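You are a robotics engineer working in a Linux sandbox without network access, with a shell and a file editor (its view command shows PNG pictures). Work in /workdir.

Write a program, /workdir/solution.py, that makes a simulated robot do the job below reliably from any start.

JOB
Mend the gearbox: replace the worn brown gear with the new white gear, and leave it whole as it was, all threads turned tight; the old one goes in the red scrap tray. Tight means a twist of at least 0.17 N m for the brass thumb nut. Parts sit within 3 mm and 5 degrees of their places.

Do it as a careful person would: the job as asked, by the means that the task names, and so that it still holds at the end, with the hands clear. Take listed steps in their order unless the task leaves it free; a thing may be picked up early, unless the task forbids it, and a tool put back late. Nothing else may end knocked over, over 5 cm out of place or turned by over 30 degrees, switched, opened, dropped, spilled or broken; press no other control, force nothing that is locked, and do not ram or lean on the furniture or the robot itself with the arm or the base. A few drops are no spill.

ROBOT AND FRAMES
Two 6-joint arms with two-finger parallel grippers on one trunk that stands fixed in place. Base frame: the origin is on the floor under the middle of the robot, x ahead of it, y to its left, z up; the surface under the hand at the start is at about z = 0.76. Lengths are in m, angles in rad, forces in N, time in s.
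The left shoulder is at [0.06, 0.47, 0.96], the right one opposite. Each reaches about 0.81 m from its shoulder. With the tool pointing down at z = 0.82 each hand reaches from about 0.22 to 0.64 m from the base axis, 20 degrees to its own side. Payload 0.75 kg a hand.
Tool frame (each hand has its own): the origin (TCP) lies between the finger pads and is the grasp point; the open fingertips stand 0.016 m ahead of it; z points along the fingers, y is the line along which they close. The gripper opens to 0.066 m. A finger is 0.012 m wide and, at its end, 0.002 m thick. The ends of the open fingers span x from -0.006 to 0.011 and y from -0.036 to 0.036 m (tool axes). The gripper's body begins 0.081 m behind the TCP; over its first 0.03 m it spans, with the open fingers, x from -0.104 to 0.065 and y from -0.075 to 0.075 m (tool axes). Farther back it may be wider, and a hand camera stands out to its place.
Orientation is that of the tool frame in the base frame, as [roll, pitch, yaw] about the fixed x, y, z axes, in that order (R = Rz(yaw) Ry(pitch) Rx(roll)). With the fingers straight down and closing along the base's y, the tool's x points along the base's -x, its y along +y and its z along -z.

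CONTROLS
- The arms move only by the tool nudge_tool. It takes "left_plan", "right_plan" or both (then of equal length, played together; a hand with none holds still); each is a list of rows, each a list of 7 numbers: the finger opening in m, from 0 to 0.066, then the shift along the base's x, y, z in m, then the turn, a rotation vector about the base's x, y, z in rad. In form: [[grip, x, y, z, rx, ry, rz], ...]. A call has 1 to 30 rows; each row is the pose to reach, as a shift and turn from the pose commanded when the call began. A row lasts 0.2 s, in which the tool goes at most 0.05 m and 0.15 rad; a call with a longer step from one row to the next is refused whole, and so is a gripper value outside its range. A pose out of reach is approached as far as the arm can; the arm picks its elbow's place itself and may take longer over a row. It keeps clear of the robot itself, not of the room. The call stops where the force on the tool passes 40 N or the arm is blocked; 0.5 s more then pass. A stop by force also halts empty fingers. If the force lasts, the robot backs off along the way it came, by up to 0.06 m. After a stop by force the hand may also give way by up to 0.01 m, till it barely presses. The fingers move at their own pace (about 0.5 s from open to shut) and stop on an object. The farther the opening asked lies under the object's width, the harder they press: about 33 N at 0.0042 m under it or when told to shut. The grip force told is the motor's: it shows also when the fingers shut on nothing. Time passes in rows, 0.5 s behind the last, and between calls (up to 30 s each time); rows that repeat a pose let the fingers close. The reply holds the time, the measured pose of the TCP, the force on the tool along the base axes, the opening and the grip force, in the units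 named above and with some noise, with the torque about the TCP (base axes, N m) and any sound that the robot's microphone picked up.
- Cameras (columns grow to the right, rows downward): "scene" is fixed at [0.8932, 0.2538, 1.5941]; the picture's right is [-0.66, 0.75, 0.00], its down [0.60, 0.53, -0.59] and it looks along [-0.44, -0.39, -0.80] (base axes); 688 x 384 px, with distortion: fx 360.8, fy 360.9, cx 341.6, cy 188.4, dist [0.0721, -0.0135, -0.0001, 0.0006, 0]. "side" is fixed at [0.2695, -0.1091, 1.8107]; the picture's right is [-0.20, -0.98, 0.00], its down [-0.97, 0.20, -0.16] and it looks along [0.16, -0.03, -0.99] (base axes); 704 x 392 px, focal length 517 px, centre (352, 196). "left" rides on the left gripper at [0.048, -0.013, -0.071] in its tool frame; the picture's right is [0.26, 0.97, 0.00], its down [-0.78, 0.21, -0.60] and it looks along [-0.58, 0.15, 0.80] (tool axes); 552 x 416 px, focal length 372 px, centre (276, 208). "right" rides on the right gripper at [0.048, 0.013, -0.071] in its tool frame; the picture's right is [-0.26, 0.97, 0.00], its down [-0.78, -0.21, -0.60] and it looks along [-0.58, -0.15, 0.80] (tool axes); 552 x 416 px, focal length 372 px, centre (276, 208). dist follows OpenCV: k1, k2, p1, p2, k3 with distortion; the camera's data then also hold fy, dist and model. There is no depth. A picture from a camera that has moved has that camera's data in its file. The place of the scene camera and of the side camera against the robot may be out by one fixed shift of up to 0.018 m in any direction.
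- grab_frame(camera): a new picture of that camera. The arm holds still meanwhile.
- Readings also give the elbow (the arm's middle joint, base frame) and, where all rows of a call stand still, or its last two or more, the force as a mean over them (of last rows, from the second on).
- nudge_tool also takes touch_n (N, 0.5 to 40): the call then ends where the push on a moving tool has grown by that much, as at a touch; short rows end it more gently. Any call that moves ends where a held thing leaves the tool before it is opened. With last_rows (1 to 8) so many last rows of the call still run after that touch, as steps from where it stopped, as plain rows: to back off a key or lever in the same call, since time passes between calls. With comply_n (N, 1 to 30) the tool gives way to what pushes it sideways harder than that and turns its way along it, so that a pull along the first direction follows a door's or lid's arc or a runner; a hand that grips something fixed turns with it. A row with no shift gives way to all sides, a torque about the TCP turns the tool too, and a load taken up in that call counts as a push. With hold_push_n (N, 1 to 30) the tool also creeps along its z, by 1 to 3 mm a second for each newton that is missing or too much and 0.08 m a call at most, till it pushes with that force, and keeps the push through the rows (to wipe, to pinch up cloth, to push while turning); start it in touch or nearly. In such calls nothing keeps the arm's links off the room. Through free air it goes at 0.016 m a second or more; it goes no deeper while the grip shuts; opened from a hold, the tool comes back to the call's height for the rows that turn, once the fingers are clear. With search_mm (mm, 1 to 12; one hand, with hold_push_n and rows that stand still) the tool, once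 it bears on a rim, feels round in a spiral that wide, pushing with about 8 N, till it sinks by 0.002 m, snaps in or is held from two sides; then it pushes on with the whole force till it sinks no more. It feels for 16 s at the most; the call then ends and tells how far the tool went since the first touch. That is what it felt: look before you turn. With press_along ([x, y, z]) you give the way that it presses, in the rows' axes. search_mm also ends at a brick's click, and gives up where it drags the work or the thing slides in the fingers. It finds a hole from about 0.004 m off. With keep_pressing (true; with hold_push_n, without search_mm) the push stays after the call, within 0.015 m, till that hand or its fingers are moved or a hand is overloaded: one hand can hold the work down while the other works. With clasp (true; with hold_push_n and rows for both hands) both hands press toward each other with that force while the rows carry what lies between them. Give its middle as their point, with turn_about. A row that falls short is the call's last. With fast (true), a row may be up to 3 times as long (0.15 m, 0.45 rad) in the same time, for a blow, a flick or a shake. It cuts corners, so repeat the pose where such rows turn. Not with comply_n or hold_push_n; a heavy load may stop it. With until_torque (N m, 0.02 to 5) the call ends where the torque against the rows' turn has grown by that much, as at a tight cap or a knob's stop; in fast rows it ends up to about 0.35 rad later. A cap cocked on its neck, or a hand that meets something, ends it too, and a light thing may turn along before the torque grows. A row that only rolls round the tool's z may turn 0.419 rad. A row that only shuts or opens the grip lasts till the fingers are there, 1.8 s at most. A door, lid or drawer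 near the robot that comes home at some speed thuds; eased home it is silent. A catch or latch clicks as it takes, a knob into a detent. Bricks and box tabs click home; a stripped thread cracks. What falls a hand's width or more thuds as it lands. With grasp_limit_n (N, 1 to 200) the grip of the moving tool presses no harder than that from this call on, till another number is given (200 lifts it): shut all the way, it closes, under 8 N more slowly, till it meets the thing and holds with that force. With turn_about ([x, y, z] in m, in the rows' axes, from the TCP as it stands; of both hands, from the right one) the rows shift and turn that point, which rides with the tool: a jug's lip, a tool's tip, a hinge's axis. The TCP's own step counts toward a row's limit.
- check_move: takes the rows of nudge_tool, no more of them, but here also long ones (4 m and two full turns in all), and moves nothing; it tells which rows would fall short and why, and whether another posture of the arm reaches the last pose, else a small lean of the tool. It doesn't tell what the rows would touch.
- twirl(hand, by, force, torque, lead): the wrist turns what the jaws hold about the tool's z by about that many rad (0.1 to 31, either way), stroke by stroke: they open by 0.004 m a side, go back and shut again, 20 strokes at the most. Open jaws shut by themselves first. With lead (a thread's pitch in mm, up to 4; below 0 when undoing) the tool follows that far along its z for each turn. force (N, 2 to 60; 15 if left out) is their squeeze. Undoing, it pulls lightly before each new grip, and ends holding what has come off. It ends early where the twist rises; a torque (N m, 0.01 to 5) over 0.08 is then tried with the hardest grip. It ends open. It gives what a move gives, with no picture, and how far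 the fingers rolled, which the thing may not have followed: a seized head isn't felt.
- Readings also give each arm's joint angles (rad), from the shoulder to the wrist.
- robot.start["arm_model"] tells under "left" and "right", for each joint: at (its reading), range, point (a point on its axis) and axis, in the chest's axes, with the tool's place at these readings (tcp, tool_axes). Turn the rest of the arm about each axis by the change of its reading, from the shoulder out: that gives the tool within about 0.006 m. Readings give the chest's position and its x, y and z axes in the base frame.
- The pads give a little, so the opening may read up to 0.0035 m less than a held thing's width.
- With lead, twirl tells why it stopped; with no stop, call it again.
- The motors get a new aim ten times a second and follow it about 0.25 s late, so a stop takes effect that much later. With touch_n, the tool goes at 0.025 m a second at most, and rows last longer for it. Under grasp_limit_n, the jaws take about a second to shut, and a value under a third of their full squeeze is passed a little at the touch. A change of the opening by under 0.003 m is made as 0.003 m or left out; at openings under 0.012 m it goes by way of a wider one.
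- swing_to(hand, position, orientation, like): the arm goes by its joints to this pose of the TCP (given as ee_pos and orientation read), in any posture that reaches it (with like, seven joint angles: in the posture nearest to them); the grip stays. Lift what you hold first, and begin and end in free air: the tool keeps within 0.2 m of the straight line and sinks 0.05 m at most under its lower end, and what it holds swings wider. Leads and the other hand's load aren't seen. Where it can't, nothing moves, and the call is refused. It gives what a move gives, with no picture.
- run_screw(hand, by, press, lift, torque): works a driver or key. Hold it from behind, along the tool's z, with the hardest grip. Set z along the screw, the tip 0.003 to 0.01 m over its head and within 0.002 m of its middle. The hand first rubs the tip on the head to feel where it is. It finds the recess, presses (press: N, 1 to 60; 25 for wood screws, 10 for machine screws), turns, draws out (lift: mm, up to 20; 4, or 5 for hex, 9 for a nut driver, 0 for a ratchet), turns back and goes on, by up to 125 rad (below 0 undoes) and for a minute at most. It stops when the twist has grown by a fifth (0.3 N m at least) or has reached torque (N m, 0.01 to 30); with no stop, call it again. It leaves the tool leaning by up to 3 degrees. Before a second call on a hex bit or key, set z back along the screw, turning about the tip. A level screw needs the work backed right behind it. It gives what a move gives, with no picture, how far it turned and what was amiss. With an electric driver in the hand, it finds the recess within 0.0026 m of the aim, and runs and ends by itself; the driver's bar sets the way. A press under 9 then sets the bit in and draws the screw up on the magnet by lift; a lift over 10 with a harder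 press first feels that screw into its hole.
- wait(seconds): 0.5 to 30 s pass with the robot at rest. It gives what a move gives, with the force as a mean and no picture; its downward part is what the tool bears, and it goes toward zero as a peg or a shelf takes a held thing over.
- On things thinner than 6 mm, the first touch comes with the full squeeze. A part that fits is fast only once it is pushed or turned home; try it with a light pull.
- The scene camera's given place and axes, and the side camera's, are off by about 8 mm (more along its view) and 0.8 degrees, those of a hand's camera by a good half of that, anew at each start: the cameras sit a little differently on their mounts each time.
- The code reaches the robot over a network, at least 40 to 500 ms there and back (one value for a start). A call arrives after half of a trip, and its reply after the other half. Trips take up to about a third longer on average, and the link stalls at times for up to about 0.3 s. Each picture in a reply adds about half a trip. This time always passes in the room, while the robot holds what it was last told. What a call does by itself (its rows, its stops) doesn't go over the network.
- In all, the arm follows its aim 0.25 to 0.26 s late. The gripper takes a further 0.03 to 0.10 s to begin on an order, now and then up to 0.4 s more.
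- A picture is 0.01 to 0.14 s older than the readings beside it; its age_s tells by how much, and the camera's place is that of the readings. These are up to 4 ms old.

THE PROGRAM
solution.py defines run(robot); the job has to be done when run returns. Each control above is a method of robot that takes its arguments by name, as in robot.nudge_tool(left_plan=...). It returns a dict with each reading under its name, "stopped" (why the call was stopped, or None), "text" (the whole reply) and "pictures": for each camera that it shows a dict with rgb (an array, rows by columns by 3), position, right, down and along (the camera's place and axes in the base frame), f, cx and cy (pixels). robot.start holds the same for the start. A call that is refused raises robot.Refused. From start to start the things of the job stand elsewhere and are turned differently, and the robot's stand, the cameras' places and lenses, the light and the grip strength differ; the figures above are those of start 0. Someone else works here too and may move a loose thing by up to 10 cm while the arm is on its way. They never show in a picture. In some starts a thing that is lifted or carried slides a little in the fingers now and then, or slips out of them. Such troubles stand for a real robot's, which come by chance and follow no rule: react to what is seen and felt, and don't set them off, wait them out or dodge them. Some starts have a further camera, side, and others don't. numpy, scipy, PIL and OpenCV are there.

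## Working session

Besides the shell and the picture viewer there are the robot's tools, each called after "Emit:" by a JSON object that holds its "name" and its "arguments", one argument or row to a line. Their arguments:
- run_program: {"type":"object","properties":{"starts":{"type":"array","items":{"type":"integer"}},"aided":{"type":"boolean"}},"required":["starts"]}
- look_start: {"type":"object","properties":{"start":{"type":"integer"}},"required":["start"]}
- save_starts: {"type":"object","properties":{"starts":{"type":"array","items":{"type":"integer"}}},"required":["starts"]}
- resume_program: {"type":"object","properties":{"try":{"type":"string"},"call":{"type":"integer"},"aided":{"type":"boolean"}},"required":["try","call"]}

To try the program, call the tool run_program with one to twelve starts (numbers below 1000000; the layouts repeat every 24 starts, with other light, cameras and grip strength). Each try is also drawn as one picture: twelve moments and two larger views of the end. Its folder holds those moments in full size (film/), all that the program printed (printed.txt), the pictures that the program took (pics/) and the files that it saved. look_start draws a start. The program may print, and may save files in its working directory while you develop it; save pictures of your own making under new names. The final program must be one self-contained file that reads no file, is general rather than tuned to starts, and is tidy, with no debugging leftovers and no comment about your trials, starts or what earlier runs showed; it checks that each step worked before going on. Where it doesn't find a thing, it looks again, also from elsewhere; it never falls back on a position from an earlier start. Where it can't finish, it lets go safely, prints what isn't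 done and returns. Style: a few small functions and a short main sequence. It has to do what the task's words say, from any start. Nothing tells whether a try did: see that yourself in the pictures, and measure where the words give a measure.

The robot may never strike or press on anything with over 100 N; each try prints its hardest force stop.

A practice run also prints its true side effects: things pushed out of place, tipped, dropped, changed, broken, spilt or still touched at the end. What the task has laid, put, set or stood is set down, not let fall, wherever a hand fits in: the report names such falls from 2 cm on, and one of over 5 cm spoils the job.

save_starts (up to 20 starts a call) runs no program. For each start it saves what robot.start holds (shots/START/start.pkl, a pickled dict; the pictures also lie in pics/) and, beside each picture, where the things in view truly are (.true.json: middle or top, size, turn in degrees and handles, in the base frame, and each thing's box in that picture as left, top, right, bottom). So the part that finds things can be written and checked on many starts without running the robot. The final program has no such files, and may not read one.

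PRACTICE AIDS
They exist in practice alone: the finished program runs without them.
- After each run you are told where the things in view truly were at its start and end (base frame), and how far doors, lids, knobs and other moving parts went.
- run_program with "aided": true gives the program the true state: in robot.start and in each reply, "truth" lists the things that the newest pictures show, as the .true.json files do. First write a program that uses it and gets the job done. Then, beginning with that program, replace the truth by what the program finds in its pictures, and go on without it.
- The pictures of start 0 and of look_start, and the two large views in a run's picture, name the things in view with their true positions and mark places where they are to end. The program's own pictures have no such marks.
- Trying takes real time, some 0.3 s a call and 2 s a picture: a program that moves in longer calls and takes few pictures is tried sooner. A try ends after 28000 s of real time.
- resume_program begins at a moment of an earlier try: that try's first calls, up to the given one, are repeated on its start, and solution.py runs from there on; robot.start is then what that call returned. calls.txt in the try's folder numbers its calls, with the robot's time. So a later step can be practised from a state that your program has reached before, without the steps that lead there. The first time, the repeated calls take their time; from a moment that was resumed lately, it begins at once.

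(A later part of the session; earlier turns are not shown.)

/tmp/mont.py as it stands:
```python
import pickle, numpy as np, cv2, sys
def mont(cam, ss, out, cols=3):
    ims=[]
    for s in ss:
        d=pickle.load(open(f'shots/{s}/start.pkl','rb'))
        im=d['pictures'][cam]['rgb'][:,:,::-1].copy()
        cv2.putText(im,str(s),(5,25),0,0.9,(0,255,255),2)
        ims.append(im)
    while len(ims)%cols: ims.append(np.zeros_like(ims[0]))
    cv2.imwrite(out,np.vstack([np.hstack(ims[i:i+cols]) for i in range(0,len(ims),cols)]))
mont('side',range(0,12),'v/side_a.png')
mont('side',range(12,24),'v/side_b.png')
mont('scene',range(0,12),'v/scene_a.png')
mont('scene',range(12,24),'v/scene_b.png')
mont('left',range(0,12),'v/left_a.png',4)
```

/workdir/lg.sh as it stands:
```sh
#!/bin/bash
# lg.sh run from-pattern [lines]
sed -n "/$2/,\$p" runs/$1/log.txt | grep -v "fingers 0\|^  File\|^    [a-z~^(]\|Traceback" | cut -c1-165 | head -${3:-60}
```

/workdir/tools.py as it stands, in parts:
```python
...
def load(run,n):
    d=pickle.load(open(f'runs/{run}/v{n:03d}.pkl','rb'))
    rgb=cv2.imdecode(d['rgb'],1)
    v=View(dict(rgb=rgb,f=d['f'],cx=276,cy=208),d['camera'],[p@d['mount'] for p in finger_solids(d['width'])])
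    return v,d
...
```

Emit:
{"name": "run_program", "arguments": {
  "starts": [24,27,28,34,36,37,38,39,40,41,42,43],
  "aided": true
}}

```text
start 24: the program ran to its end; ended at 1191 s after 688 calls; force stops 0; side effects: none; picture: runs/028_start24/film.png
truly, at the start (base frame, m): motor on its service plate middle [0.541, -0.184, 0.818], turned -80.0 degrees; new white gear middle [0.459, 0.012, 0.777], turned -117.0 degrees; gearbox cover middle [0.515, -0.123, 0.831], turned -80.0 degrees; brass thumb nut middle [0.507, -0.077, 0.855], turned -80.0 degrees; brass thumb nut middle [0.523, -0.168, 0.855], turned -80.0 degrees; pull knob middle [0.516, -0.13, 0.877], turned -80.0 degrees; red scrap tray top [0.367, -0.268, 0.764], turned -76.0 degrees; red scrap tray middle [0.367, -0.268, 0.774], turned -76.0 degrees; service board middle [0.463, 0.136, 0.768], turned -73.0 degrees
truly, at the end (base frame, m): motor on its service plate middle [0.539, -0.183, 0.818], turned -79.0 degrees; new white gear middle [0.513, -0.131, 0.818], turned -175.0 degrees; gearbox cover middle [0.511, -0.122, 0.831], turned -79.0 degrees; brass thumb nut middle [0.503, -0.077, 0.855], turned 122.0 degrees; brass thumb nut middle [0.52, -0.168, 0.855], turned 146.0 degrees; pull knob middle [0.513, -0.13, 0.877], turned -79.0 degrees; red scrap tray middle [0.367, -0.268, 0.774], turned -76.0 degrees; new white capacitor middle [0.581, 0.637, 0.769], turned -70.0 degrees; test block lid middle [0.623, 0.4, 0.79], turned to -0.0 degrees (shut 0.0, open 100.0); quick-connect test block middle [0.63, 0.4, 0.781], turned -90.0 degrees
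truly, parts that move: test block lid turns from 0 (shut) to 100 (open) degrees: -0 at the start, -0 to -0 on the way, -0 at the end; meter test key slides from 0 (shut) to 2 (open) mm: -0 at the start, -0 to -0 on the way, -0 at the end; upper loop-side guard clip turns from 0 (shut) to 80 (open) degrees: 80 at the start, 80 to 80 on the way, 80 at the end; fan head turns from 0 (shut) to 35 (open) degrees: 0.1 at the start, 0.1 to 0.1 on the way, 0.1 at the end; lower loop-side guard clip turns from 0 (shut) to 80 (open) degrees: 80 at the start, 80 to 80 on the way, 80 at the end; fan rotor turns from 0 (shut) to 360 (open) degrees: -0.1 at the start, -0.1 to -0.1 on the way, -0.1 at the end
DONE real 1934

start 27: the program ran to its end; ended at 1717 s after 817 calls; force stops 0; side effects: none; picture: runs/028_start27/film.png
truly, at the start (base frame, m): motor on its service plate middle [0.5, -0.122, 0.818], turned -85.0 degrees; new white gear middle [0.412, 0.195, 0.779], turned 16.0 degrees; gearbox cover middle [0.479, -0.059, 0.831], turned -85.0 degrees; brass thumb nut middle [0.474, -0.013, 0.855], turned -85.0 degrees; brass thumb nut middle [0.483, -0.105, 0.855], turned -85.0 degrees; pull knob middle [0.479, -0.067, 0.877], turned -85.0 degrees; red scrap tray top [0.32, -0.096, 0.764], turned -86.0 degrees; red scrap tray middle [0.32, -0.096, 0.774], turned -86.0 degrees; service board middle [0.449, 0.286, 0.768], turned -90.0 degrees
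truly, at the end (base frame, m): motor on its service plate middle [0.497, -0.122, 0.818], turned -84.0 degrees; new white gear middle [0.476, -0.067, 0.818], turned 28.0 degrees; gearbox cover middle [0.475, -0.059, 0.831], turned -84.0 degrees; brass thumb nut middle [0.47, -0.013, 0.855], turned 43.0 degrees; brass thumb nut middle [0.48, -0.105, 0.855], turned 151.0 degrees; pull knob middle [0.476, -0.067, 0.877], turned -136.0 degrees; worn brown gear middle [0.32, -0.096, 0.774], turned -132.0 degrees; red scrap tray top [0.32, -0.096, 0.764], turned -86.0 degrees; test block lid middle [0.572, 0.55, 0.79], turned to -0.0 degrees (shut 0.0, open 100.0); service board middle [0.449, 0.286, 0.768], turned -90.0 degrees; quick-connect test block middle [0.58, 0.55, 0.781], turned -90.0 degrees; new white capacitor middle [0.531, 0.787, 0.769], turned -70.0 degrees
truly, parts that move: test block lid turns from 0 (shut) to 100 (open) degrees: -0 at the start, -0 to -0 on the way, -0 at the end; upper loop-side guard clip turns from 0 (shut) to 80 (open) degrees: 80 at the start, 80 to 80 on the way, 80 at the end; fan head turns from 0 (shut) to 35 (open) degrees: 0.1 at the start, 0.1 to 0.1 on the way, 0.1 at the end
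Setback: the knob is not where it was
DONE real 2594

start 28: the program ran to its end; ended at 1311 s after 639 calls; force stops 0; side effects: none; picture: runs/028_start28/film.png
truly, at the start (base frame, m): motor on its service plate middle [0.479, 0.089, 0.818], turned -87.0 degrees; new white gear middle [0.299, 0.371, 0.779], turned -127.0 degrees; gearbox cover middle [0.46, 0.153, 0.831], turned -87.0 degrees; brass thumb nut middle [0.457, 0.199, 0.855], turned -87.0 degrees; brass thumb nut middle [0.463, 0.107, 0.855], turned -87.0 degrees; pull knob middle [0.46, 0.145, 0.877], turned -87.0 degrees; red scrap tray top [0.326, 0.011, 0.764], turned -87.0 degrees; red scrap tray middle [0.326, 0.011, 0.774], turned -87.0 degrees; service board middle [0.402, 0.415, 0.768], turned -78.0 degrees; leaflet middle [0.706, 0.244, 0.893], turned -91.0 degrees
truly, at the end (base frame, m): motor on its service plate middle [0.478, 0.09, 0.818], turned -86.0 degrees; new white gear middle [0.459, 0.146, 0.818], turned 166.0 degrees; gearbox cover middle [0.458, 0.154, 0.831], turned -86.0 degrees; brass thumb nut middle [0.455, 0.199, 0.855], turned 138.0 degrees; brass thumb nut middle [0.462, 0.108, 0.855], turned 77.0 degrees; pull knob middle [0.459, 0.145, 0.877], turned -71.0 degrees; worn brown gear middle [0.33, 0.009, 0.774], turned -60.0 degrees; red scrap tray top [0.326, 0.011, 0.764], turned -87.0 degrees; service board middle [0.402, 0.415, 0.768], turned -78.0 degrees; test block lid middle [0.572, 0.65, 0.79], turned to -0.0 degrees (shut 0.0, open 100.0); quick-connect test block middle [0.58, 0.65, 0.781], turned -90.0 degrees
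truly, parts that move: test block lid turns from 0 (shut) to 100 (open) degrees: -0 at the start, -0 to -0 on the way, -0 at the end; fan head turns from 0 (shut) to 35 (open) degrees: 0.1 at the start, 0.1 to 0.1 on the way, 0.1 at the end; meter test key slides from 0 (shut) to 2 (open) mm: -0 at the start, -0 to -0 on the way, -0 at the end
DONE real 1961

start 34: the program ran to its end; ended at 1170 s after 677 calls; force stops 0; side effects: none; picture: runs/028_start34/film.png
truly, at the start (base frame, m): motor on its service plate middle [0.485, -0.2, 0.818], turned -85.0 degrees; new white gear middle [0.367, 0.104, 0.779], turned -77.0 degrees; gearbox cover middle [0.464, -0.137, 0.831], turned -85.0 degrees; brass thumb nut middle [0.46, -0.091, 0.855], turned -85.0 degrees; brass thumb nut middle [0.468, -0.183, 0.855], turned -85.0 degrees; pull knob middle [0.465, -0.145, 0.877], turned -85.0 degrees; red scrap tray top [0.329, -0.236, 0.764], turned -85.0 degrees; service board middle [0.401, 0.101, 0.768], turned -75.0 degrees; red scrap tray middle [0.329, -0.236, 0.774], turned -85.0 degrees
truly, at the end (base frame, m): motor on its service plate middle [0.483, -0.2, 0.818], turned -84.0 degrees; new white gear middle [0.462, -0.145, 0.818], turned -54.0 degrees; gearbox cover middle [0.461, -0.136, 0.831], turned -84.0 degrees; brass thumb nut middle [0.456, -0.091, 0.855], turned 147.0 degrees; brass thumb nut middle [0.466, -0.183, 0.855], turned 146.0 degrees; pull knob middle [0.462, -0.145, 0.877], turned -84.0 degrees; worn brown gear middle [0.331, -0.237, 0.774], turned -144.0 degrees; red scrap tray top [0.329, -0.236, 0.764], turned -85.0 degrees; test block lid middle [0.573, 0.4, 0.79], turned to -0.0 degrees (shut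 0.0, open 100.0); red scrap tray middle [0.329, -0.236, 0.774], turned -85.0 degrees; quick-connect test block middle [0.58, 0.4, 0.781], turned -90.0 degrees
truly, parts that move: test block lid turns from 0 (shut) to 100 (open) degrees: -0 at the start, -0 to -0 on the way, -0 at the end; meter test key slides from 0 (shut) to 2 (open) mm: -0 at the start, -0 to -0 on the way, -0 at the end; upper loop-side guard clip turns from 0 (shut) to 80 (open) degrees: 80 at the start, 80 to 80 on the way, 80 at the end; fan head turns from 0 (shut) to 35 (open) degrees: 0.1 at the start, 0.1 to 0.1 on the way, 0.1 at the end; lower loop-side guard clip turns from 0 (shut) to 80 (open) degrees: 80 at the start, 80 to 80 on the way, 80 at the end; fan tilt joint turns from 0 (shut) to 25 (open) degrees: -0 at the start, -0 to -0 on the way, -0 at the end
DONE real 1860

start 36: the program ran to its end; ended at 1150 s after 641 calls; force stops 0; side effects: none; picture: runs/028_start36/film.png
truly, at the start (base frame, m): motor on its service plate middle [0.47, -0.225, 0.818], turned -89.0 degrees; new white gear middle [0.406, 0.092, 0.779], turned 161.0 degrees; gearbox cover middle [0.455, -0.161, 0.831], turned -89.0 degrees; brass thumb nut middle [0.454, -0.115, 0.855], turned -89.0 degrees; brass thumb nut middle [0.455, -0.207, 0.855], turned -89.0 degrees; pull knob middle [0.455, -0.169, 0.877], turned -89.0 degrees; red scrap tray top [0.332, -0.271, 0.764], turned -93.0 degrees; service board middle [0.44, 0.104, 0.768], turned -91.0 degrees; red scrap tray middle [0.332, -0.271, 0.774], turned -93.0 degrees; upper loop-side guard clip middle [0.783, -0.273, 1.06], turned to 80.0 degrees (shut 0.0, open 80.0)
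truly, at the end (base frame, m): motor on its service plate middle [0.469, -0.225, 0.818], turned -88.0 degrees; new white gear middle [0.452, -0.168, 0.818], turned -160.0 degrees; gearbox cover middle [0.452, -0.16, 0.831], turned -88.0 degrees; brass thumb nut middle [0.451, -0.115, 0.855], turned 152.0 degrees; brass thumb nut middle [0.453, -0.207, 0.855], turned 141.0 degrees; pull knob middle [0.452, -0.169, 0.877], turned -89.0 degrees; worn brown gear middle [0.334, -0.268, 0.774], turned -101.0 degrees; red scrap tray top [0.332, -0.271, 0.764], turned -93.0 degrees; new white capacitor middle [0.531, 0.587, 0.769], turned -70.0 degrees; red scrap tray middle [0.332, -0.271, 0.774], turned -93.0 degrees; meter test key middle [0.558, 0.7, 0.798], slid to -0.0 (shut 0.0, open 0.002); test block lid middle [0.572, 0.35, 0.79], turned to -0.0 degrees (shut 0.0, open 100.0); new black capacitor middle [0.603, 0.619, 0.769], turned -20.0 degrees; quick-connect test block middle [0.58, 0.35, 0.781], turned -90.0 degrees; insulating tape middle [0.52, 0.8, 0.769], turned -90.0 degrees
truly, parts that move: upper loop-side guard clip turns from 0 (shut) to 80 (open) degrees: 80 at the start, 80 to 80 on the way, 80 at the end; meter test key slides from 0 (shut) to 2 (open) mm: -0 at the start, -0 to -0 on the way, -0 at the end; test block lid turns from 0 (shut) to 100 (open) degrees: -0 at the start, -0 to -0 on the way, -0 at the end; fan head turns from 0 (shut) to 35 (open) degrees: 0.1 at the start, 0.1 to 0.1 on the way, 0.1 at the end
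DONE real 1894

start 37: the program ran to its end; ended at 1082 s after 586 calls; force stops 0; side effects: none; picture: runs/028_start37/film.png
truly, at the start (base frame, m): motor on its service plate middle [0.499, -0.137, 0.818], turned -91.0 degrees; new white gear middle [0.36, 0.166, 0.779], turned -78.0 degrees; gearbox cover middle [0.485, -0.072, 0.831], turned -91.0 degrees; brass thumb nut middle [0.486, -0.026, 0.855], turned -91.0 degrees; brass thumb nut middle [0.485, -0.118, 0.855], turned -91.0 degrees; pull knob middle [0.485, -0.08, 0.877], turned -91.0 degrees; red scrap tray top [0.329, -0.214, 0.764], turned -103.0 degrees; red scrap tray middle [0.329, -0.214, 0.774], turned -103.0 degrees; service board middle [0.391, 0.225, 0.768], turned -92.0 degrees
truly, at the end (base frame, m): motor on its service plate middle [0.499, -0.137, 0.818], turned -91.0 degrees; new white gear middle [0.331, -0.028, 0.77], turned -95.0 degrees; gearbox cover middle [0.489, -0.068, 0.85], turned -89.0 degrees; brass thumb nut middle [0.536, -0.394, 0.769], turned 83.0 degrees; brass thumb nut middle [0.457, -0.392, 0.769], turned 134.0 degrees; pull knob middle [0.384, -0.355, 0.773], turned -165.0 degrees; red scrap tray top [0.329, -0.214, 0.764], turned -103.0 degrees; test block lid middle [0.573, 0.45, 0.79], turned to -0.0 degrees (shut 0.0, open 100.0); new white capacitor middle [0.531, 0.687, 0.769], turned -70.0 degrees; quick-connect test block middle [0.58, 0.45, 0.781], turned -90.0 degrees; red scrap tray middle [0.329, -0.214, 0.774], turned -103.0 degrees; service board middle [0.391, 0.225, 0.768], turned -92.0 degrees; new black capacitor middle [0.603, 0.719, 0.769], turned -20.0 degrees; meter test key middle [0.558, 0.8,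 0.798], slid to -0.0 (shut 0.0, open 0.002)
truly, parts that move: test block lid turns from 0 (shut) to 100 (open) degrees: -0 at the start, -0 to -0 on the way, -0 at the end; meter test key slides from 0 (shut) to 2 (open) mm: -0 at the start, -0 to -0 on the way, -0 at the end; upper loop-side guard clip turns from 0 (shut) to 80 (open) degrees: 80 at the start, 80 to 80 on the way, 80 at the end; fan head turns from 0 (shut) to 35 (open) degrees: 0.1 at the start, 0.1 to 0.1 on the way, 0.1 at the end; lower loop-side guard clip turns from 0 (shut) to 80 (open) degrees: 80 at the start, 80 to 80 on the way, 80 at the end; fan rotor turns from 0 (shut) to 360 (open) degrees: -0.1 at the start, -0.1 to -0.1 on the way, -0.1 at the end
Setback: the cover slipped out of the fingers
Setback: the cover can't be found
Setback: the cover can't be found
Setback: the cover can't be found
Setback: the cover can't be found
Setback: the cover can't be found
FAILED in step 5 Unfinished("the cover can't be found")

start 38: the program ran to its end; ended at 1127 s after 646 calls; force stops 0; side effects: none; picture: runs/028_start38/film.png
truly, at the start (base frame, m): motor on its service plate middle [0.515, -0.221, 0.818], turned -90.0 degrees; new white gear middle [0.422, 0.098, 0.779], turned -149.0 degrees; gearbox cover middle [0.5, -0.156, 0.831], turned -90.0 degrees; brass thumb nut middle [0.5, -0.11, 0.855], turned -90.0 degrees; brass thumb nut middle [0.5, -0.202, 0.855], turned -90.0 degrees; pull knob middle [0.5, -0.164, 0.877], turned -90.0 degrees; red scrap tray top [0.354, -0.227, 0.764], turned -95.0 degrees; test block lid middle [0.572, 0.4, 0.79], turned to -0.0 degrees (shut 0.0, open 100.0); quick-connect test block middle [0.58,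 0.4, 0.781], turned -90.0 degrees; new white capacitor middle [0.531, 0.637, 0.769], turned -70.0 degrees; new black capacitor middle [0.603, 0.669, 0.769], turned -20.0 degrees; service board middle [0.428, 0.174, 0.768], turned -97.0 degrees; red scrap tray middle [0.354, -0.227, 0.774], turned -95.0 degrees; capacitor meter middle [0.63, 0.75, 0.783], turned -90.0 degrees
truly, at the end (base frame, m): motor on its service plate middle [0.512, -0.221, 0.818], turned -89.0 degrees; new white gear middle [0.496, -0.164, 0.818], turned -137.0 degrees; gearbox cover middle [0.496, -0.156, 0.831], turned -89.0 degrees; brass thumb nut middle [0.495, -0.111, 0.855], turned 129.0 degrees; brass thumb nut middle [0.497, -0.203, 0.855], turned 145.0 degrees; pull knob middle [0.496, -0.165, 0.877], turned -89.0 degrees; worn brown gear middle [0.354, -0.226, 0.774], turned -145.0 degrees; red scrap tray top [0.354, -0.227, 0.764], turned -95.0 degrees; new white capacitor middle [0.531, 0.637, 0.769], turned -70.0 degrees; test block lid middle [0.572, 0.4, 0.79], turned to -0.0 degrees (shut 0.0, open 100.0); quick-connect test block middle [0.58, 0.4, 0.781], turned -90.0 degrees; red scrap tray middle [0.354, -0.227, 0.774], turned -95.0 degrees; new black capacitor middle [0.603, 0.669, 0.769], turned -20.0 degrees
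truly, parts that move: test block lid turns from 0 (shut) to 100 (open) degrees: -0 at the start, -0 to -0 on the way, -0 at the end; meter test key slides from 0 (shut) to 2 (open) mm: -0 at the start, -0 to -0 on the way, -0 at the end; upper loop-side guard clip turns from 0 (shut) to 80 (open) degrees: 80 at the start, 80 to 80 on the way, 80 at the end; fan head turns from 0 (shut) to 35 (open) degrees: 0.1 at the start, 0.1 to 0.1 on the way, 0.1 at the end; lower loop-side guard clip turns from 0 (shut) to 80 (open) degrees: 80 at the start, 80 to 80 on the way, 80 at the end
DONE real 1805

start 39: the program ran to its end; ended at 1491 s after 735 calls; force stops 0; side effects: none; picture: runs/028_start39/film.png
truly, at the start (base frame, m): motor on its service plate middle [0.541, -0.209, 0.818], turned -100.0 degrees; new white gear middle [0.339, 0.099, 0.779], turned -57.0 degrees; gearbox cover middle [0.538, -0.143, 0.831], turned -100.0 degrees; brass thumb nut middle [0.546, -0.097, 0.855], turned -100.0 degrees; brass thumb nut middle [0.529, -0.188, 0.855], turned -100.0 degrees; pull knob middle [0.536, -0.15, 0.877], turned -100.0 degrees; red scrap tray top [0.382, -0.256, 0.764], turned -94.0 degrees; service board middle [0.451, 0.174, 0.768], turned -84.0 degrees; red scrap tray middle [0.382, -0.256, 0.774], turned -94.0 degrees
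truly, at the end (base frame, m): motor on its service plate middle [0.539, -0.208, 0.818], turned -99.0 degrees; new white gear middle [0.533, -0.149, 0.818], turned -54.0 degrees; gearbox cover middle [0.535, -0.141, 0.831], turned -99.0 degrees; brass thumb nut middle [0.542, -0.096, 0.855], turned 97.0 degrees; brass thumb nut middle [0.527, -0.187, 0.855], turned 118.0 degrees; pull knob middle [0.533, -0.149, 0.877], turned -100.0 degrees; worn brown gear middle [0.382, -0.255, 0.774], turned -146.0 degrees; red scrap tray top [0.382, -0.256, 0.764], turned -94.0 degrees; red scrap tray middle [0.382, -0.256, 0.774], turned -94.0 degrees; test block lid middle [0.622, 0.4, 0.79], turned to -0.0 degrees (shut 0.0, open 100.0); quick-connect test block middle [0.63, 0.4, 0.781], turned -90.0 degrees
truly, parts that move: test block lid turns from 0 (shut) to 100 (open) degrees: -0 at the start, -0 to -0 on the way, -0 at the end; meter test key slides from 0 (shut) to 2 (open) mm: -0 at the start, -0 to -0 on the way, -0 at the end; upper loop-side guard clip turns from 0 (shut) to 80 (open) degrees: 80 at the start, 80 to 80 on the way, 80 at the end; fan head turns from 0 (shut) to 35 (open) degrees: 0.1 at the start, 0.1 to 0.1 on the way, 0.1 at the end; lower loop-side guard clip turns from 0 (shut) to 80 (open) degrees: 80 at the start, 80 to 80 on the way, 80 at the end; fan rotor turns from 0 (shut) to 360 (open) degrees: -0.1 at the start, -0.1 to -0.1 on the way, -0.1 at the end
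DONE real 2328

start 40: the program ran to its end; ended at 1360 s after 751 calls; force stops 0; side effects: none; picture: runs/028_start40/film.png
truly, at the start (base frame, m): motor on its service plate middle [0.508, -0.168, 0.818], turned -88.0 degrees; new white gear middle [0.446, 0.109, 0.779], turned 137.0 degrees; gearbox cover middle [0.49, -0.104, 0.831], turned -88.0 degrees; brass thumb nut middle [0.488, -0.058, 0.855], turned -88.0 degrees; brass thumb nut middle [0.492, -0.15, 0.855], turned -88.0 degrees; pull knob middle [0.49, -0.112, 0.877], turned -88.0 degrees; red scrap tray top [0.31, -0.186, 0.764], turned -87.0 degrees; red scrap tray middle [0.31, -0.186, 0.774], turned -87.0 degrees; service board middle [0.4, 0.192, 0.768], turned -74.0 degrees
truly, at the end (base frame, m): motor on its service plate middle [0.504, -0.167, 0.818], turned -86.0 degrees; new white gear middle [0.485, -0.112, 0.818], turned 160.0 degrees; gearbox cover middle [0.484, -0.103, 0.831], turned -86.0 degrees; brass thumb nut middle [0.481, -0.058, 0.855], turned 23.0 degrees; brass thumb nut middle [0.488, -0.15, 0.855], turned 129.0 degrees; pull knob middle [0.485, -0.112, 0.877], turned -85.0 degrees; worn brown gear middle [0.309, -0.184, 0.774], turned -130.0 degrees; red scrap tray top [0.31, -0.186, 0.764], turned -87.0 degrees; test block lid middle [0.573, 0.45, 0.79], turned to -0.0 degrees (shut 0.0, open 100.0); new white capacitor middle [0.531, 0.687, 0.769], turned -70.0 degrees; quick-connect test block middle [0.58, 0.45, 0.781], turned -90.0 degrees; red scrap tray middle [0.31, -0.186, 0.774], turned -87.0 degrees; service board middle [0.4, 0.192, 0.768], turned -74.0 degrees; new black capacitor middle [0.603, 0.719, 0.769],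 turned -20.0 degrees
truly, parts that move: test block lid turns from 0 (shut) to 100 (open) degrees: -0 at the start, -0 to -0 on the way, -0 at the end; meter test key slides from 0 (shut) to 2 (open) mm: -0 at the start, -0 to -0 on the way, -0 at the end; upper loop-side guard clip turns from 0 (shut) to 80 (open) degrees: 80 at the start, 80 to 80 on the way, 80 at the end; fan head turns from 0 (shut) to 35 (open) degrees: 0.1 at the start, 0.1 to 0.1 on the way, 0.1 at the end; lower loop-side guard clip turns from 0 (shut) to 80 (open) degrees: 80 at the start, 80 to 80 on the way, 80 at the end; fan rotor turns from 0 (shut) to 360 (open) degrees: -0.1 at the start, -0.1 to -0.1 on the way, -0.1 at the end
DONE real 2114

start 41: the program ran to its end; ended at 1440 s after 758 calls; force stops 0; side effects: none; picture: runs/028_start41/film.png
truly, at the start (base frame, m): motor on its service plate middle [0.491, -0.205, 0.818], turned -97.0 degrees; new white gear middle [0.3, 0.041, 0.779], turned -168.0 degrees; gearbox cover middle [0.484, -0.139, 0.831], turned -97.0 degrees; brass thumb nut middle [0.49, -0.093, 0.855], turned -97.0 degrees; brass thumb nut middle [0.478, -0.184, 0.855], turned -97.0 degrees; pull knob middle [0.483, -0.147, 0.877], turned -97.0 degrees; red scrap tray top [0.31, -0.302, 0.764], turned -98.0 degrees; service board middle [0.406, 0.097, 0.768], turned -76.0 degrees; red scrap tray middle [0.31, -0.302, 0.774], turned -98.0 degrees
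truly, at the end (base frame, m): motor on its service plate middle [0.487, -0.204, 0.818], turned -95.0 degrees; new white gear middle [0.476, -0.146, 0.818], turned -157.0 degrees; gearbox cover middle [0.477, -0.137, 0.831], turned -95.0 degrees; brass thumb nut middle [0.481, -0.092, 0.855], turned 15.0 degrees; brass thumb nut middle [0.473, -0.184, 0.855], turned 115.0 degrees; pull knob middle [0.476, -0.146, 0.877], turned -95.0 degrees; worn brown gear middle [0.31, -0.302, 0.774], turned -153.0 degrees; red scrap tray top [0.31, -0.302, 0.764], turned -98.0 degrees; new white capacitor middle [0.531, 0.587, 0.769], turned -70.0 degrees; red scrap tray middle [0.31, -0.302, 0.774], turned -98.0 degrees; test block lid middle [0.572, 0.35, 0.79], turned to -0.0 degrees (shut 0.0, open 100.0); quick-connect test block middle [0.58, 0.35, 0.781], turned -90.0 degrees
truly, parts that move: test block lid turns from 0 (shut) to 100 (open) degrees: -0 at the start, -0 to -0 on the way, -0 at the end; meter test key slides from 0 (shut) to 2 (open) mm: -0 at the start, -0 to -0 on the way, -0 at the end; upper loop-side guard clip turns from 0 (shut) to 80 (open) degrees: 80 at the start, 80 to 80 on the way, 80 at the end; fan head turns from 0 (shut) to 35 (open) degrees: 0.1 at the start, 0.1 to 0.1 on the way, 0.1 at the end; meter needle turns from 0 (shut) to 90 (open) degrees: 0 at the start, 0 to 0 on the way, 0 at the end
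Setback: the new gear can't be found
Setback: the new gear can't be found
DONE real 2260

start 42: the program ran to its end; ended at 1383 s after 771 calls; force stops 0; side effects: none; picture: runs/028_start42/film.png
truly, at the start (base frame, m): motor on its service plate middle [0.532, -0.154, 0.818], turned -88.0 degrees; new white gear middle [0.408, 0.127, 0.779], turned 137.0 degrees; gearbox cover middle [0.515, -0.089, 0.831], turned -88.0 degrees; brass thumb nut middle [0.513, -0.043, 0.855], turned -88.0 degrees; brass thumb nut middle [0.517, -0.135, 0.855], turned -88.0 degrees; pull knob middle [0.515, -0.097, 0.877], turned -88.0 degrees; red scrap tray top [0.371, -0.191, 0.764], turned -83.0 degrees; red scrap tray middle [0.371, -0.191, 0.774], turned -83.0 degrees; service board middle [0.473, 0.222, 0.768], turned -98.0 degrees
truly, at the end (base frame, m): motor on its service plate middle [0.532, -0.152, 0.818], turned -89.0 degrees; new white gear middle [0.516, -0.095, 0.818], turned 154.0 degrees; gearbox cover middle [0.515, -0.087, 0.831], turned -89.0 degrees; brass thumb nut middle [0.515, -0.041, 0.855], turned 38.0 degrees; brass thumb nut middle [0.517, -0.133, 0.855], turned 143.0 degrees; pull knob middle [0.516, -0.095, 0.877], turned -88.0 degrees; worn brown gear middle [0.371, -0.189, 0.774], turned -136.0 degrees; red scrap tray top [0.371, -0.191, 0.764], turned -83.0 degrees; test block lid middle [0.623, 0.45, 0.79], turned to -0.0 degrees (shut 0.0, open 100.0); new white capacitor middle [0.581, 0.687, 0.769], turned -70.0 degrees; quick-connect test block middle [0.63, 0.45, 0.781], turned -90.0 degrees; red scrap tray middle [0.371, -0.191, 0.774], turned -83.0 degrees; service board middle [0.473, 0.222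, 0.768], turned -98.0 degrees
truly, parts that move: test block lid turns from 0 (shut) to 100 (open) degrees: -0 at the start, -0 to -0 on the way, -0 at the end; upper loop-side guard clip turns from 0 (shut) to 80 (open) degrees: 80 at the start, 80 to 80 on the way, 80 at the end; fan head turns from 0 (shut) to 35 (open) degrees: 0.1 at the start, 0.1 to 0.1 on the way, 0.1 at the end; fan rotor turns from 0 (shut) to 360 (open) degrees: -0.1 at the start, -0.1 to -0.1 on the way, -0.1 at the end
Setback: the knob is not where it was
DONE real 2132

start 43: the program ran to its end; ended at 1079 s after 636 calls; force stops 0; side effects: none; picture: runs/028_start43/film.png
truly, at the start (base frame, m): motor on its service plate middle [0.508, 0.096, 0.818], turned -90.0 degrees; new white gear middle [0.369, 0.363, 0.779], turned 91.0 degrees; gearbox cover middle [0.493, 0.161, 0.831], turned -90.0 degrees; brass thumb nut middle [0.493, 0.207, 0.855], turned -90.0 degrees; brass thumb nut middle [0.493, 0.115, 0.855], turned -90.0 degrees; pull knob middle [0.493, 0.153, 0.877], turned -90.0 degrees; red scrap tray top [0.337, -0.004, 0.764], turned -96.0 degrees; red scrap tray middle [0.337, -0.004, 0.774], turned -96.0 degrees; service board middle [0.425, 0.41, 0.768], turned -78.0 degrees
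truly, at the end (base frame, m): motor on its service plate middle [0.506, 0.098, 0.818], turned -89.0 degrees; new white gear middle [0.49, 0.154, 0.818], turned 23.0 degrees; gearbox cover middle [0.49, 0.163, 0.831], turned -89.0 degrees; brass thumb nut middle [0.489, 0.209, 0.855], turned 129.0 degrees; brass thumb nut middle [0.49, 0.117, 0.855], turned 129.0 degrees; pull knob middle [0.49, 0.155, 0.877], turned -88.0 degrees; worn brown gear middle [0.336, -0.006, 0.774], turned -55.0 degrees; red scrap tray top [0.337, -0.004, 0.764], turned -96.0 degrees; service board middle [0.425, 0.41, 0.768], turned -78.0 degrees; test block lid middle [0.573, 0.65, 0.79], turned to -0.0 degrees (shut 0.0, open 100.0); quick-connect test block middle [0.58, 0.65, 0.781], turned -90.0 degrees
truly, parts that move: test block lid turns from 0 (shut) to 100 (open) degrees: -0 at the start, -0 to -0 on the way, -0 at the end; upper loop-side guard clip turns from 0 (shut) to 80 (open) degrees: 80 at the start, 80 to 80 on the way, 80 at the end; fan head turns from 0 (shut) to 35 (open) degrees: 0.1 at the start, 0.1 to 0.1 on the way, 0.1 at the end; lower loop-side guard clip turns from 0 (shut) to 80 (open) degrees: 80 at the start, 80 to 80 on the way, 80 at the end; fan rotor turns from 0 (shut) to 360 (open) degrees: -0.1 at the start, -0.1 to -0.1 on the way, -0.1 at the end
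DONE real 1765
```

```bash
cd /workdir; ./lg.sh 028_start37 "STEP 5" 60 | grep -v "match box"; grep -c "slipped" runs/02[3-8]*/log.txt | grep -v ":0"; grep -n "left the tool" runs/02[3-8]*/log.txt | cut -c1-90
```

```text
[239 p63 t454] STEP 5 take_off cover real 697 cpu 26
[241 p64 t458]       track box 0.85 at [481.2 -73.8 844.2] tilt 0.1 yaw -90.9
[243 p65 t461]       track box 0.74 at [481.9 -73.7 844.2] yaw -91.1 
[244 p65 t465]     settle miss [-0.1 -0.5 -0.8] r G [11.6 -0.1 21.9] z[-4.9 -0.2] F[-6.8 -6.5  0.8] w66.0
[245 p66 t465]       track box 0.61 at [481.9 -73.7 844.2] yaw -91.1 
[246 p66 t468]     line miss [-0.2 -3.3 -1.9] r G [12.4 -0.1 -1.2] z[-5.  -0.1] F[-3.5 -3.2  1.9] w66.0
[247 p66 t469]     line miss [ 2.2 -0.4  1.2] r G [9.5 2.3 1.9] z[-5.1  0. ] F[-12.  -10.9   0.7] w66.0
[248 p66 t471]     grip r G [8.7 0.8 1.6] z[-5.2 -0.1] F[-10.8  -9.7   1.6] w55.1 ff 33.1
[249 p67 t471]       fit COVER 0.72 at [482.7 -81.4 814.2] tilt 0.2 yaw -90.8
[249 p67 t471]     hold [ 1.78 -0.13 31.62] tilt [-5.26  0.23]
[250 p67 t477]       STOP stopped in row 21 (right hand): the held thing left the tool; the commanded pose is now the measured one
[250 p67 t477] Setback: the cover slipped out of the fingers
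[252 p67 t480]     grip r G [ 3.8  4.4 82. ] z[-5.9  0.6] F[-3.1 -3.5 -0.9] w66.0 ff 0.0
[253 p67 t481]     grip r G [ 3.7  4.4 82.1] z[-6.   0.6] F[-3.  -2.  -0.8] w66.0 ff 0.0
[254 p67 t484]     line miss [-0.   3.6 -1.2] r G [  4.3   3.9 120.7] z[-6.2  0.9] F[-14.3 -12.5  -4.2] w66.0
[256 p68 t487]       track box 0.49 at [481.2 -74.7 844.8] tilt 0.1 yaw -91.0
[258 p69 t490]       track box 0.43 at [481.2 -74.7 844.8] yaw -91.0 UNSURE
[258 p69 t490]       match COVER 0.41 at [484.7 -80.9 813.6] tilt 0.8 yaw -88.8
[258 p69 t490]    ON PIN cover [ -1.9    3.57 -31.2 ] 0.41 tilt 0.8
[262 p71 t496]       spot cover 0.10 at [ 817.1 -264.3  730. ] tilt 4.3
[270 p74 t515]       spot cover 0.15 at [ 350.6 -140.7  894.8] tilt 22.6
[272 p75 t518]       spot cover 0.13 at [ 336.1 -196.7  880.2] tilt 3.4
[279 p78 t530]       spot cover 0.02 at [312.6  64.9 882.8] tilt 13.4
[289 p82 t551]       spot cover 0.09 at [351.8 430.6 866.5] tilt 21.2
[302 p87 t573]       spot cover 0.08 at [ 398.7 -247.1  855.5] tilt 22.0
[307 p89 t581]       spot cover 0.10 at [554.3 515.9 791.6] tilt 23.0
[318 p94 t597] Setback: the cover can't be found
[319 p94 t598]     grip r W [ 293.2 -605.   953.5] z[-0.1 -0.1] F[ 5.6 -2.9  0.1] w66.0 ff 0.1
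[320 p94 t602]     line miss [ 1.5 -1.4  1.3] r W [ 294.8 -606.4  994.8] z[-0.1 -0.1] F[ 0.5  0.2 -3.8] w66.0
[322 p95 t606]       track box 0.49 at [481.3 -74.1 844.2] tilt 0.1 yaw -91.0
[324 p96 t609]       track box 0.48 at [481.3 -74.1 844.2] yaw -91.0 UNSURE
[324 p96 t609]       match COVER 0.43 at [484.  -83.8 816.6] tilt 3.9 yaw -89.9
[324 p96 t609]    ON PIN cover [  1.63   2.88 -27.69] 0.43 tilt 3.9
[328 p98 t615]       spot cover 0.10 at [ 758.5 -259.7  742.1] tilt 23.2
[336 p101 t633]       spot cover 0.13 at [ 344.6 -138.5  890.5] tilt 17.3
[338 p102 t636]       spot cover 0.17 at [ 388.5 -198.5  887.8] tilt 16.0
[345 p105 t649]       spot cover 0.03 at [300.4  83.8 894.8] tilt 21.7
[355 p109 t669]       spot cover 0.09 at [466.7 498.2 774.2] tilt 18.9
[368 p114 t692]       spot cover 0.09 at [ 356.1 -208.   778.7] tilt 23.0
[373 p116 t700]       spot cover 0.09 at [481.9 541.9 840.6] tilt 20.3
[384 p121 t715] Setback: the cover can't be found
[385 p121 t717]     grip r W [ 293.3 -603.2  954. ] z[ 0.4 -0.3] F[ 5.1 -2.8  0.2] w66.0 ff 0.1
[386 p121 t720]     line miss [ 1.8 -2.2  1.6] r W [ 294.8 -605.2  995.7] z[ 0.3 -0.3] F[ 1.2 -0.3 -4.9] w66.0
[388 p122 t724]       track box 0.48 at [481.4 -74.2 844.5] tilt 0.1 yaw -91.0
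[390 p123 t728]       track box 0.44 at [481.4 -74.2 844.5] yaw -91.0 UNSURE
[390 p123 t728]       match COVER 0.49 at [485.4 -77.4 811.5] tilt 5.1 yaw -90.2
[390 p123 t728]    ON PIN cover [ -4.83   4.05 -32.98] 0.49 tilt 5.1
[394 p125 t733]       spot cover 0.11 at [ 800.9 -255.8  734.6] tilt 19.1
[402 p128 t752]       spot cover 0.16 at [ 342.9 -138.9  891.9] tilt 13.8
[404 p129 t755]       spot cover 0.16 at [ 378.4 -199.3  884.4] tilt 3.9
[411 p132 t767]       spot cover 0.03 at [300.3  91.9 905. ] tilt 19.9
[421 p136 t788]       spot cover 0.09 at [407.4 458.  846.5] tilt 12.4
[434 p141 t811]       spot cover 0.07 at [ 350.9 -220.9  796.7] tilt 26.5
[439 p143 t819]       spot cover 0.12 at [550.  495.8 774.6] tilt 19.1
[450 p148 t835] Setback: the cover can't be found
[451 p148 t836]     grip r W [ 293.5 -605.7  954.5] z[ 0.1 -0. ] F[ 7.2 -3.2  1.1] w66.0 ff 0.1
[452 p148 t840]     line miss [ 2.2 -1.6  0.9] r W [ 295.6 -607.4  995.5] z[ 0.4 -0.2] F[ 0.7  0.4 -5.8] w66.0
[454 p149 t844]       track box 0.51 at [481.4 -74.2 844.1] tilt 0.1 yaw -90.9
[456 p150 t847]       track box 0.50 at [481.4 -74.2 844.1] yaw -90.9 UNSURE
[456 p150 t847]       match COVER 0.45 at [485.  -79.9 812.8] tilt 0.6 yaw -88.9
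runs/025_start19/log.txt:1
runs/026_start106/log.txt:1
runs/027_start24/log.txt:2
runs/027_start25/log.txt:3
runs/027_start26/log.txt:1
runs/027_start27/log.txt:3
runs/027_start28/log.txt:4
runs/027_start29/log.txt:6
runs/027_start30/log.txt:3
runs/027_start31/log.txt:3
runs/027_start32/log.txt:3
runs/027_start33/log.txt:3
runs/027_start34/log.txt:2
runs/027_start35/log.txt:3
runs/028_start37/log.txt:1
runs/023_start4/log.txt:763:[664 p188 t1322]       STOP stopped in row 9 (left hand): the 
runs/023_start5/log.txt:747:[647 p193 t1330]       STOP stopped in row 12 (right hand): th
runs/023_start5/log.txt:781:[679 p199 t1380]       STOP stopped in row 9 (right hand): the
runs/023_start5/log.txt:801:[693 p203 t1403]       STOP stopped in row 9 (right hand): the
runs/023_start5/log.txt:862:[750 p217 t1494]       STOP stopped in row 9 (right hand): the
runs/025_start15/log.txt:391:[240 p67 t410]       STOP stopped in row 6 (right hand): the 
runs/025_start19/log.txt:717:[462 p149 t910]       STOP stopped in row 6 (left hand): the 
runs/026_start102/log.txt:182:[180 p56 t357]       STOP stopped in row 16 (right hand): th
runs/026_start106/log.txt:165:[162 p49 t333]       STOP stopped in row 5 (right hand): the
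runs/027_start24/log.txt:280:[272 p71 t477]       STOP stopped in row 13 (right hand): the
runs/027_start27/log.txt:311:[304 p88 t656]       STOP stopped in row 3 (right hand): the 
runs/027_start28/log.txt:417:[359 p111 t735]       STOP stopped in row 9 (left hand): the 
runs/027_start29/log.txt:550:[604 p214 t1178]       STOP stopped in row 19 (right hand): t
runs/027_start30/log.txt:643:[582 p174 t1158]       STOP stopped in row 6 (right hand): th
runs/027_start33/log.txt:280:[276 p76 t564]       STOP stopped in row 7 (right hand): the 
runs/027_start34/log.txt:262:[264 p73 t475]       STOP stopped in row 14 (right hand): the
runs/028_start37/log.txt:252:[250 p67 t477]       STOP stopped in row 21 (right hand): the
runs/028_start42/log.txt:173:[170 p51 t299]       STOP stopped in row 6 (right hand): the 
runs/028_start42/log.txt:585:[521 p145 t946]       STOP stopped in row 29 (right hand): th
```

View /workdir/runs/028_start37/film.png

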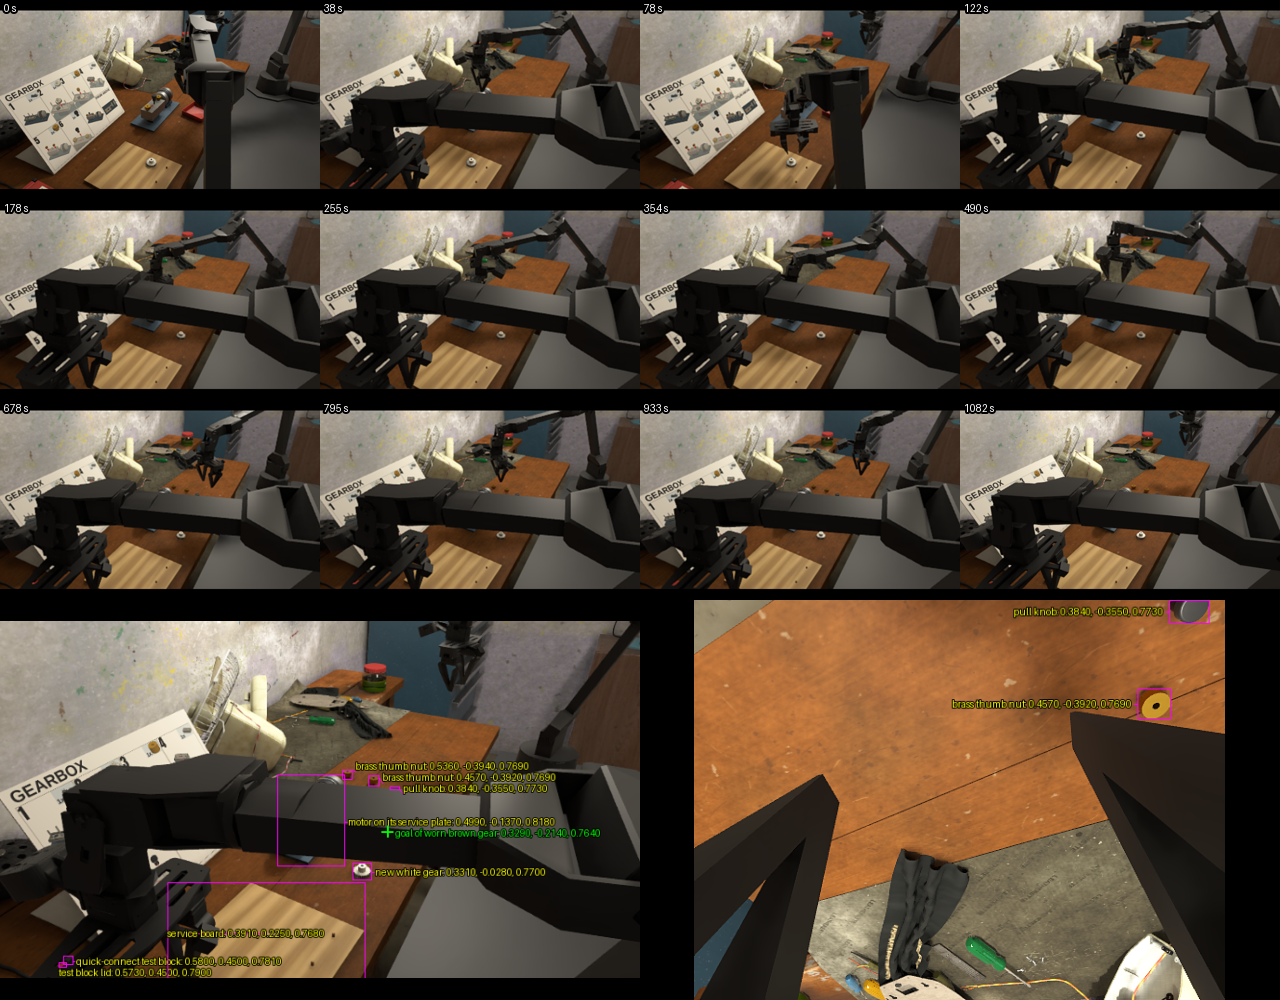

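```bash
cd /workdir; cat mont.py tools.py; cat /tmp/t4.py; python - <<'E'
import pickle,cv2,numpy as np
ims=[]
for n in (67,68,69,70,71,72):
    d=pickle.load(open('runs/028_start37/v%03d.pkl'%n,'rb')); ims.append(cv2.imdecode(d['rgb'],1)[:,:,::-1])
cv2.imwrite('v/a.png',np.vstack([np.hstack(ims[:3]),np.hstack(ims[3:])]))
E
```

```text
import sys, cv2, numpy as np, os
def mont(files,out,cols=3,scale=1.0,rot=False,crop=None):
    ims=[]
    for f in files:
        im=cv2.imread(f)
        if crop: im=im[crop[1]:crop[3],crop[0]:crop[2]]
        if rot: im=im[::-1,::-1].copy()
        im=cv2.resize(im,None,fx=scale,fy=scale,interpolation=cv2.INTER_CUBIC)
        cv2.putText(im,os.path.basename(f)[:-4],(5,18),0,0.6,(0,255,255),2)
        ims.append(im)
    H=max(i.shape[0] for i in ims); W=max(i.shape[1] for i in ims)
    ims=[np.pad(i,((0,H-i.shape[0]),(0,W-i.shape[1]),(0,0))) for i in ims]
    while len(ims)%cols: ims.append(np.zeros_like(ims[0]))
    cv2.imwrite(out,np.vstack([np.hstack(ims[i:i+cols]) for i in range(0,len(ims),cols)]))
if __name__=='__main__':
    mont(sys.argv[4:],sys.argv[1],int(sys.argv[2]),float(sys.argv[3]))
import pickle,cv2,numpy as np
from core import *
np.set_printoptions(precision=2,suppress=True,linewidth=170)
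def load(run,n):
    d=pickle.load(open(f'runs/{run}/v{n:03d}.pkl','rb'))
    rgb=cv2.imdecode(d['rgb'],1)
    v=View(dict(rgb=rgb,f=d['f'],cx=276,cy=208),d['camera'],[p@d['mount'] for p in finger_solids(d['width'])])
    return v,d
def zoom(v,shape,P,size=60,k=6,dots=True,centre=None):
    c=v.pixel(apply(inv(v.camera)@P,np.array([centre if centre is not None else (0,0,0.01)])))[0].astype(int)
    pad=np.pad(v.rgb,((200,200),(200,200),(0,0)))
    im=pad[c[1]-size+200:c[1]+size+200,c[0]-size+200:c[0]+size+200,::-1]
    im=cv2.resize(im,None,fx=k,fy=k,interpolation=cv2.INTER_CUBIC)
    if dots:
        pts,spot,normal=v.edges(shape,inv(v.camera)@P)
        found,trust=v.nearest_edges(spot,normal,2)
        good=(abs(((found-spot)*normal).sum(1))<0.8)&(trust>0.3)
        for u,g in zip(spot,good): cv2.circle(im,tuple((((u-c+size+.5)*k-.5)*16).astype(int)),24,(0,200,0) if g else (255,0,255),-1,cv2.LINE_AA,4)
    return im
def grid(ims,cols,out='v/a.png'):
    ims=list(ims)
    while len(ims)%cols: ims.append(np.zeros_like(ims[0]))
    cv2.imwrite(out,np.vstack([np.hstack(ims[i:i+cols]) for i in range(0,len(ims),cols)]))
import sys,time,glob,re; sys.path.insert(0,'/workdir')
from tools import *
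# spot tests on the pictures that earlier runs used for spotting
names={'new gear':6,'thumb nut':1,'knob':0,'cover':3,'collar':4,'worn gear':5}
def test(run,n,k):
    v,d=load(run,n); box=Gearbox(); box.stand_at(d['box'])
    for p,f in zip(box.parts,d['fitted']): p.fitted=f
    p=box.parts[k]; p.fitted=False; t=time.time(); f,s=spot_part(v,box,p)
    return v,p,f,s,time.time()-t
if __name__=='__main__':
  for run in sorted(glob.glob('runs/026_*'))[:12]:
    run=run[5:]
    for l in [l for l in open(f'runs/{run}/log.txt') if 'spot new gear 0' in l][:3]:
        n=int(re.search(r' p(\d+)',l).group(1)); v,p,f,s,t=test(run,n,6)
        print(run,n,re.sub(' +',' ',l.split('gear')[1].strip()),'-> %.2f'%s,None if f is None else (f[:3,3]/MM).round(),'tilt %.0f'%np.degrees(tilt(f)) if f is not None else '','%.1fs'%t)
```

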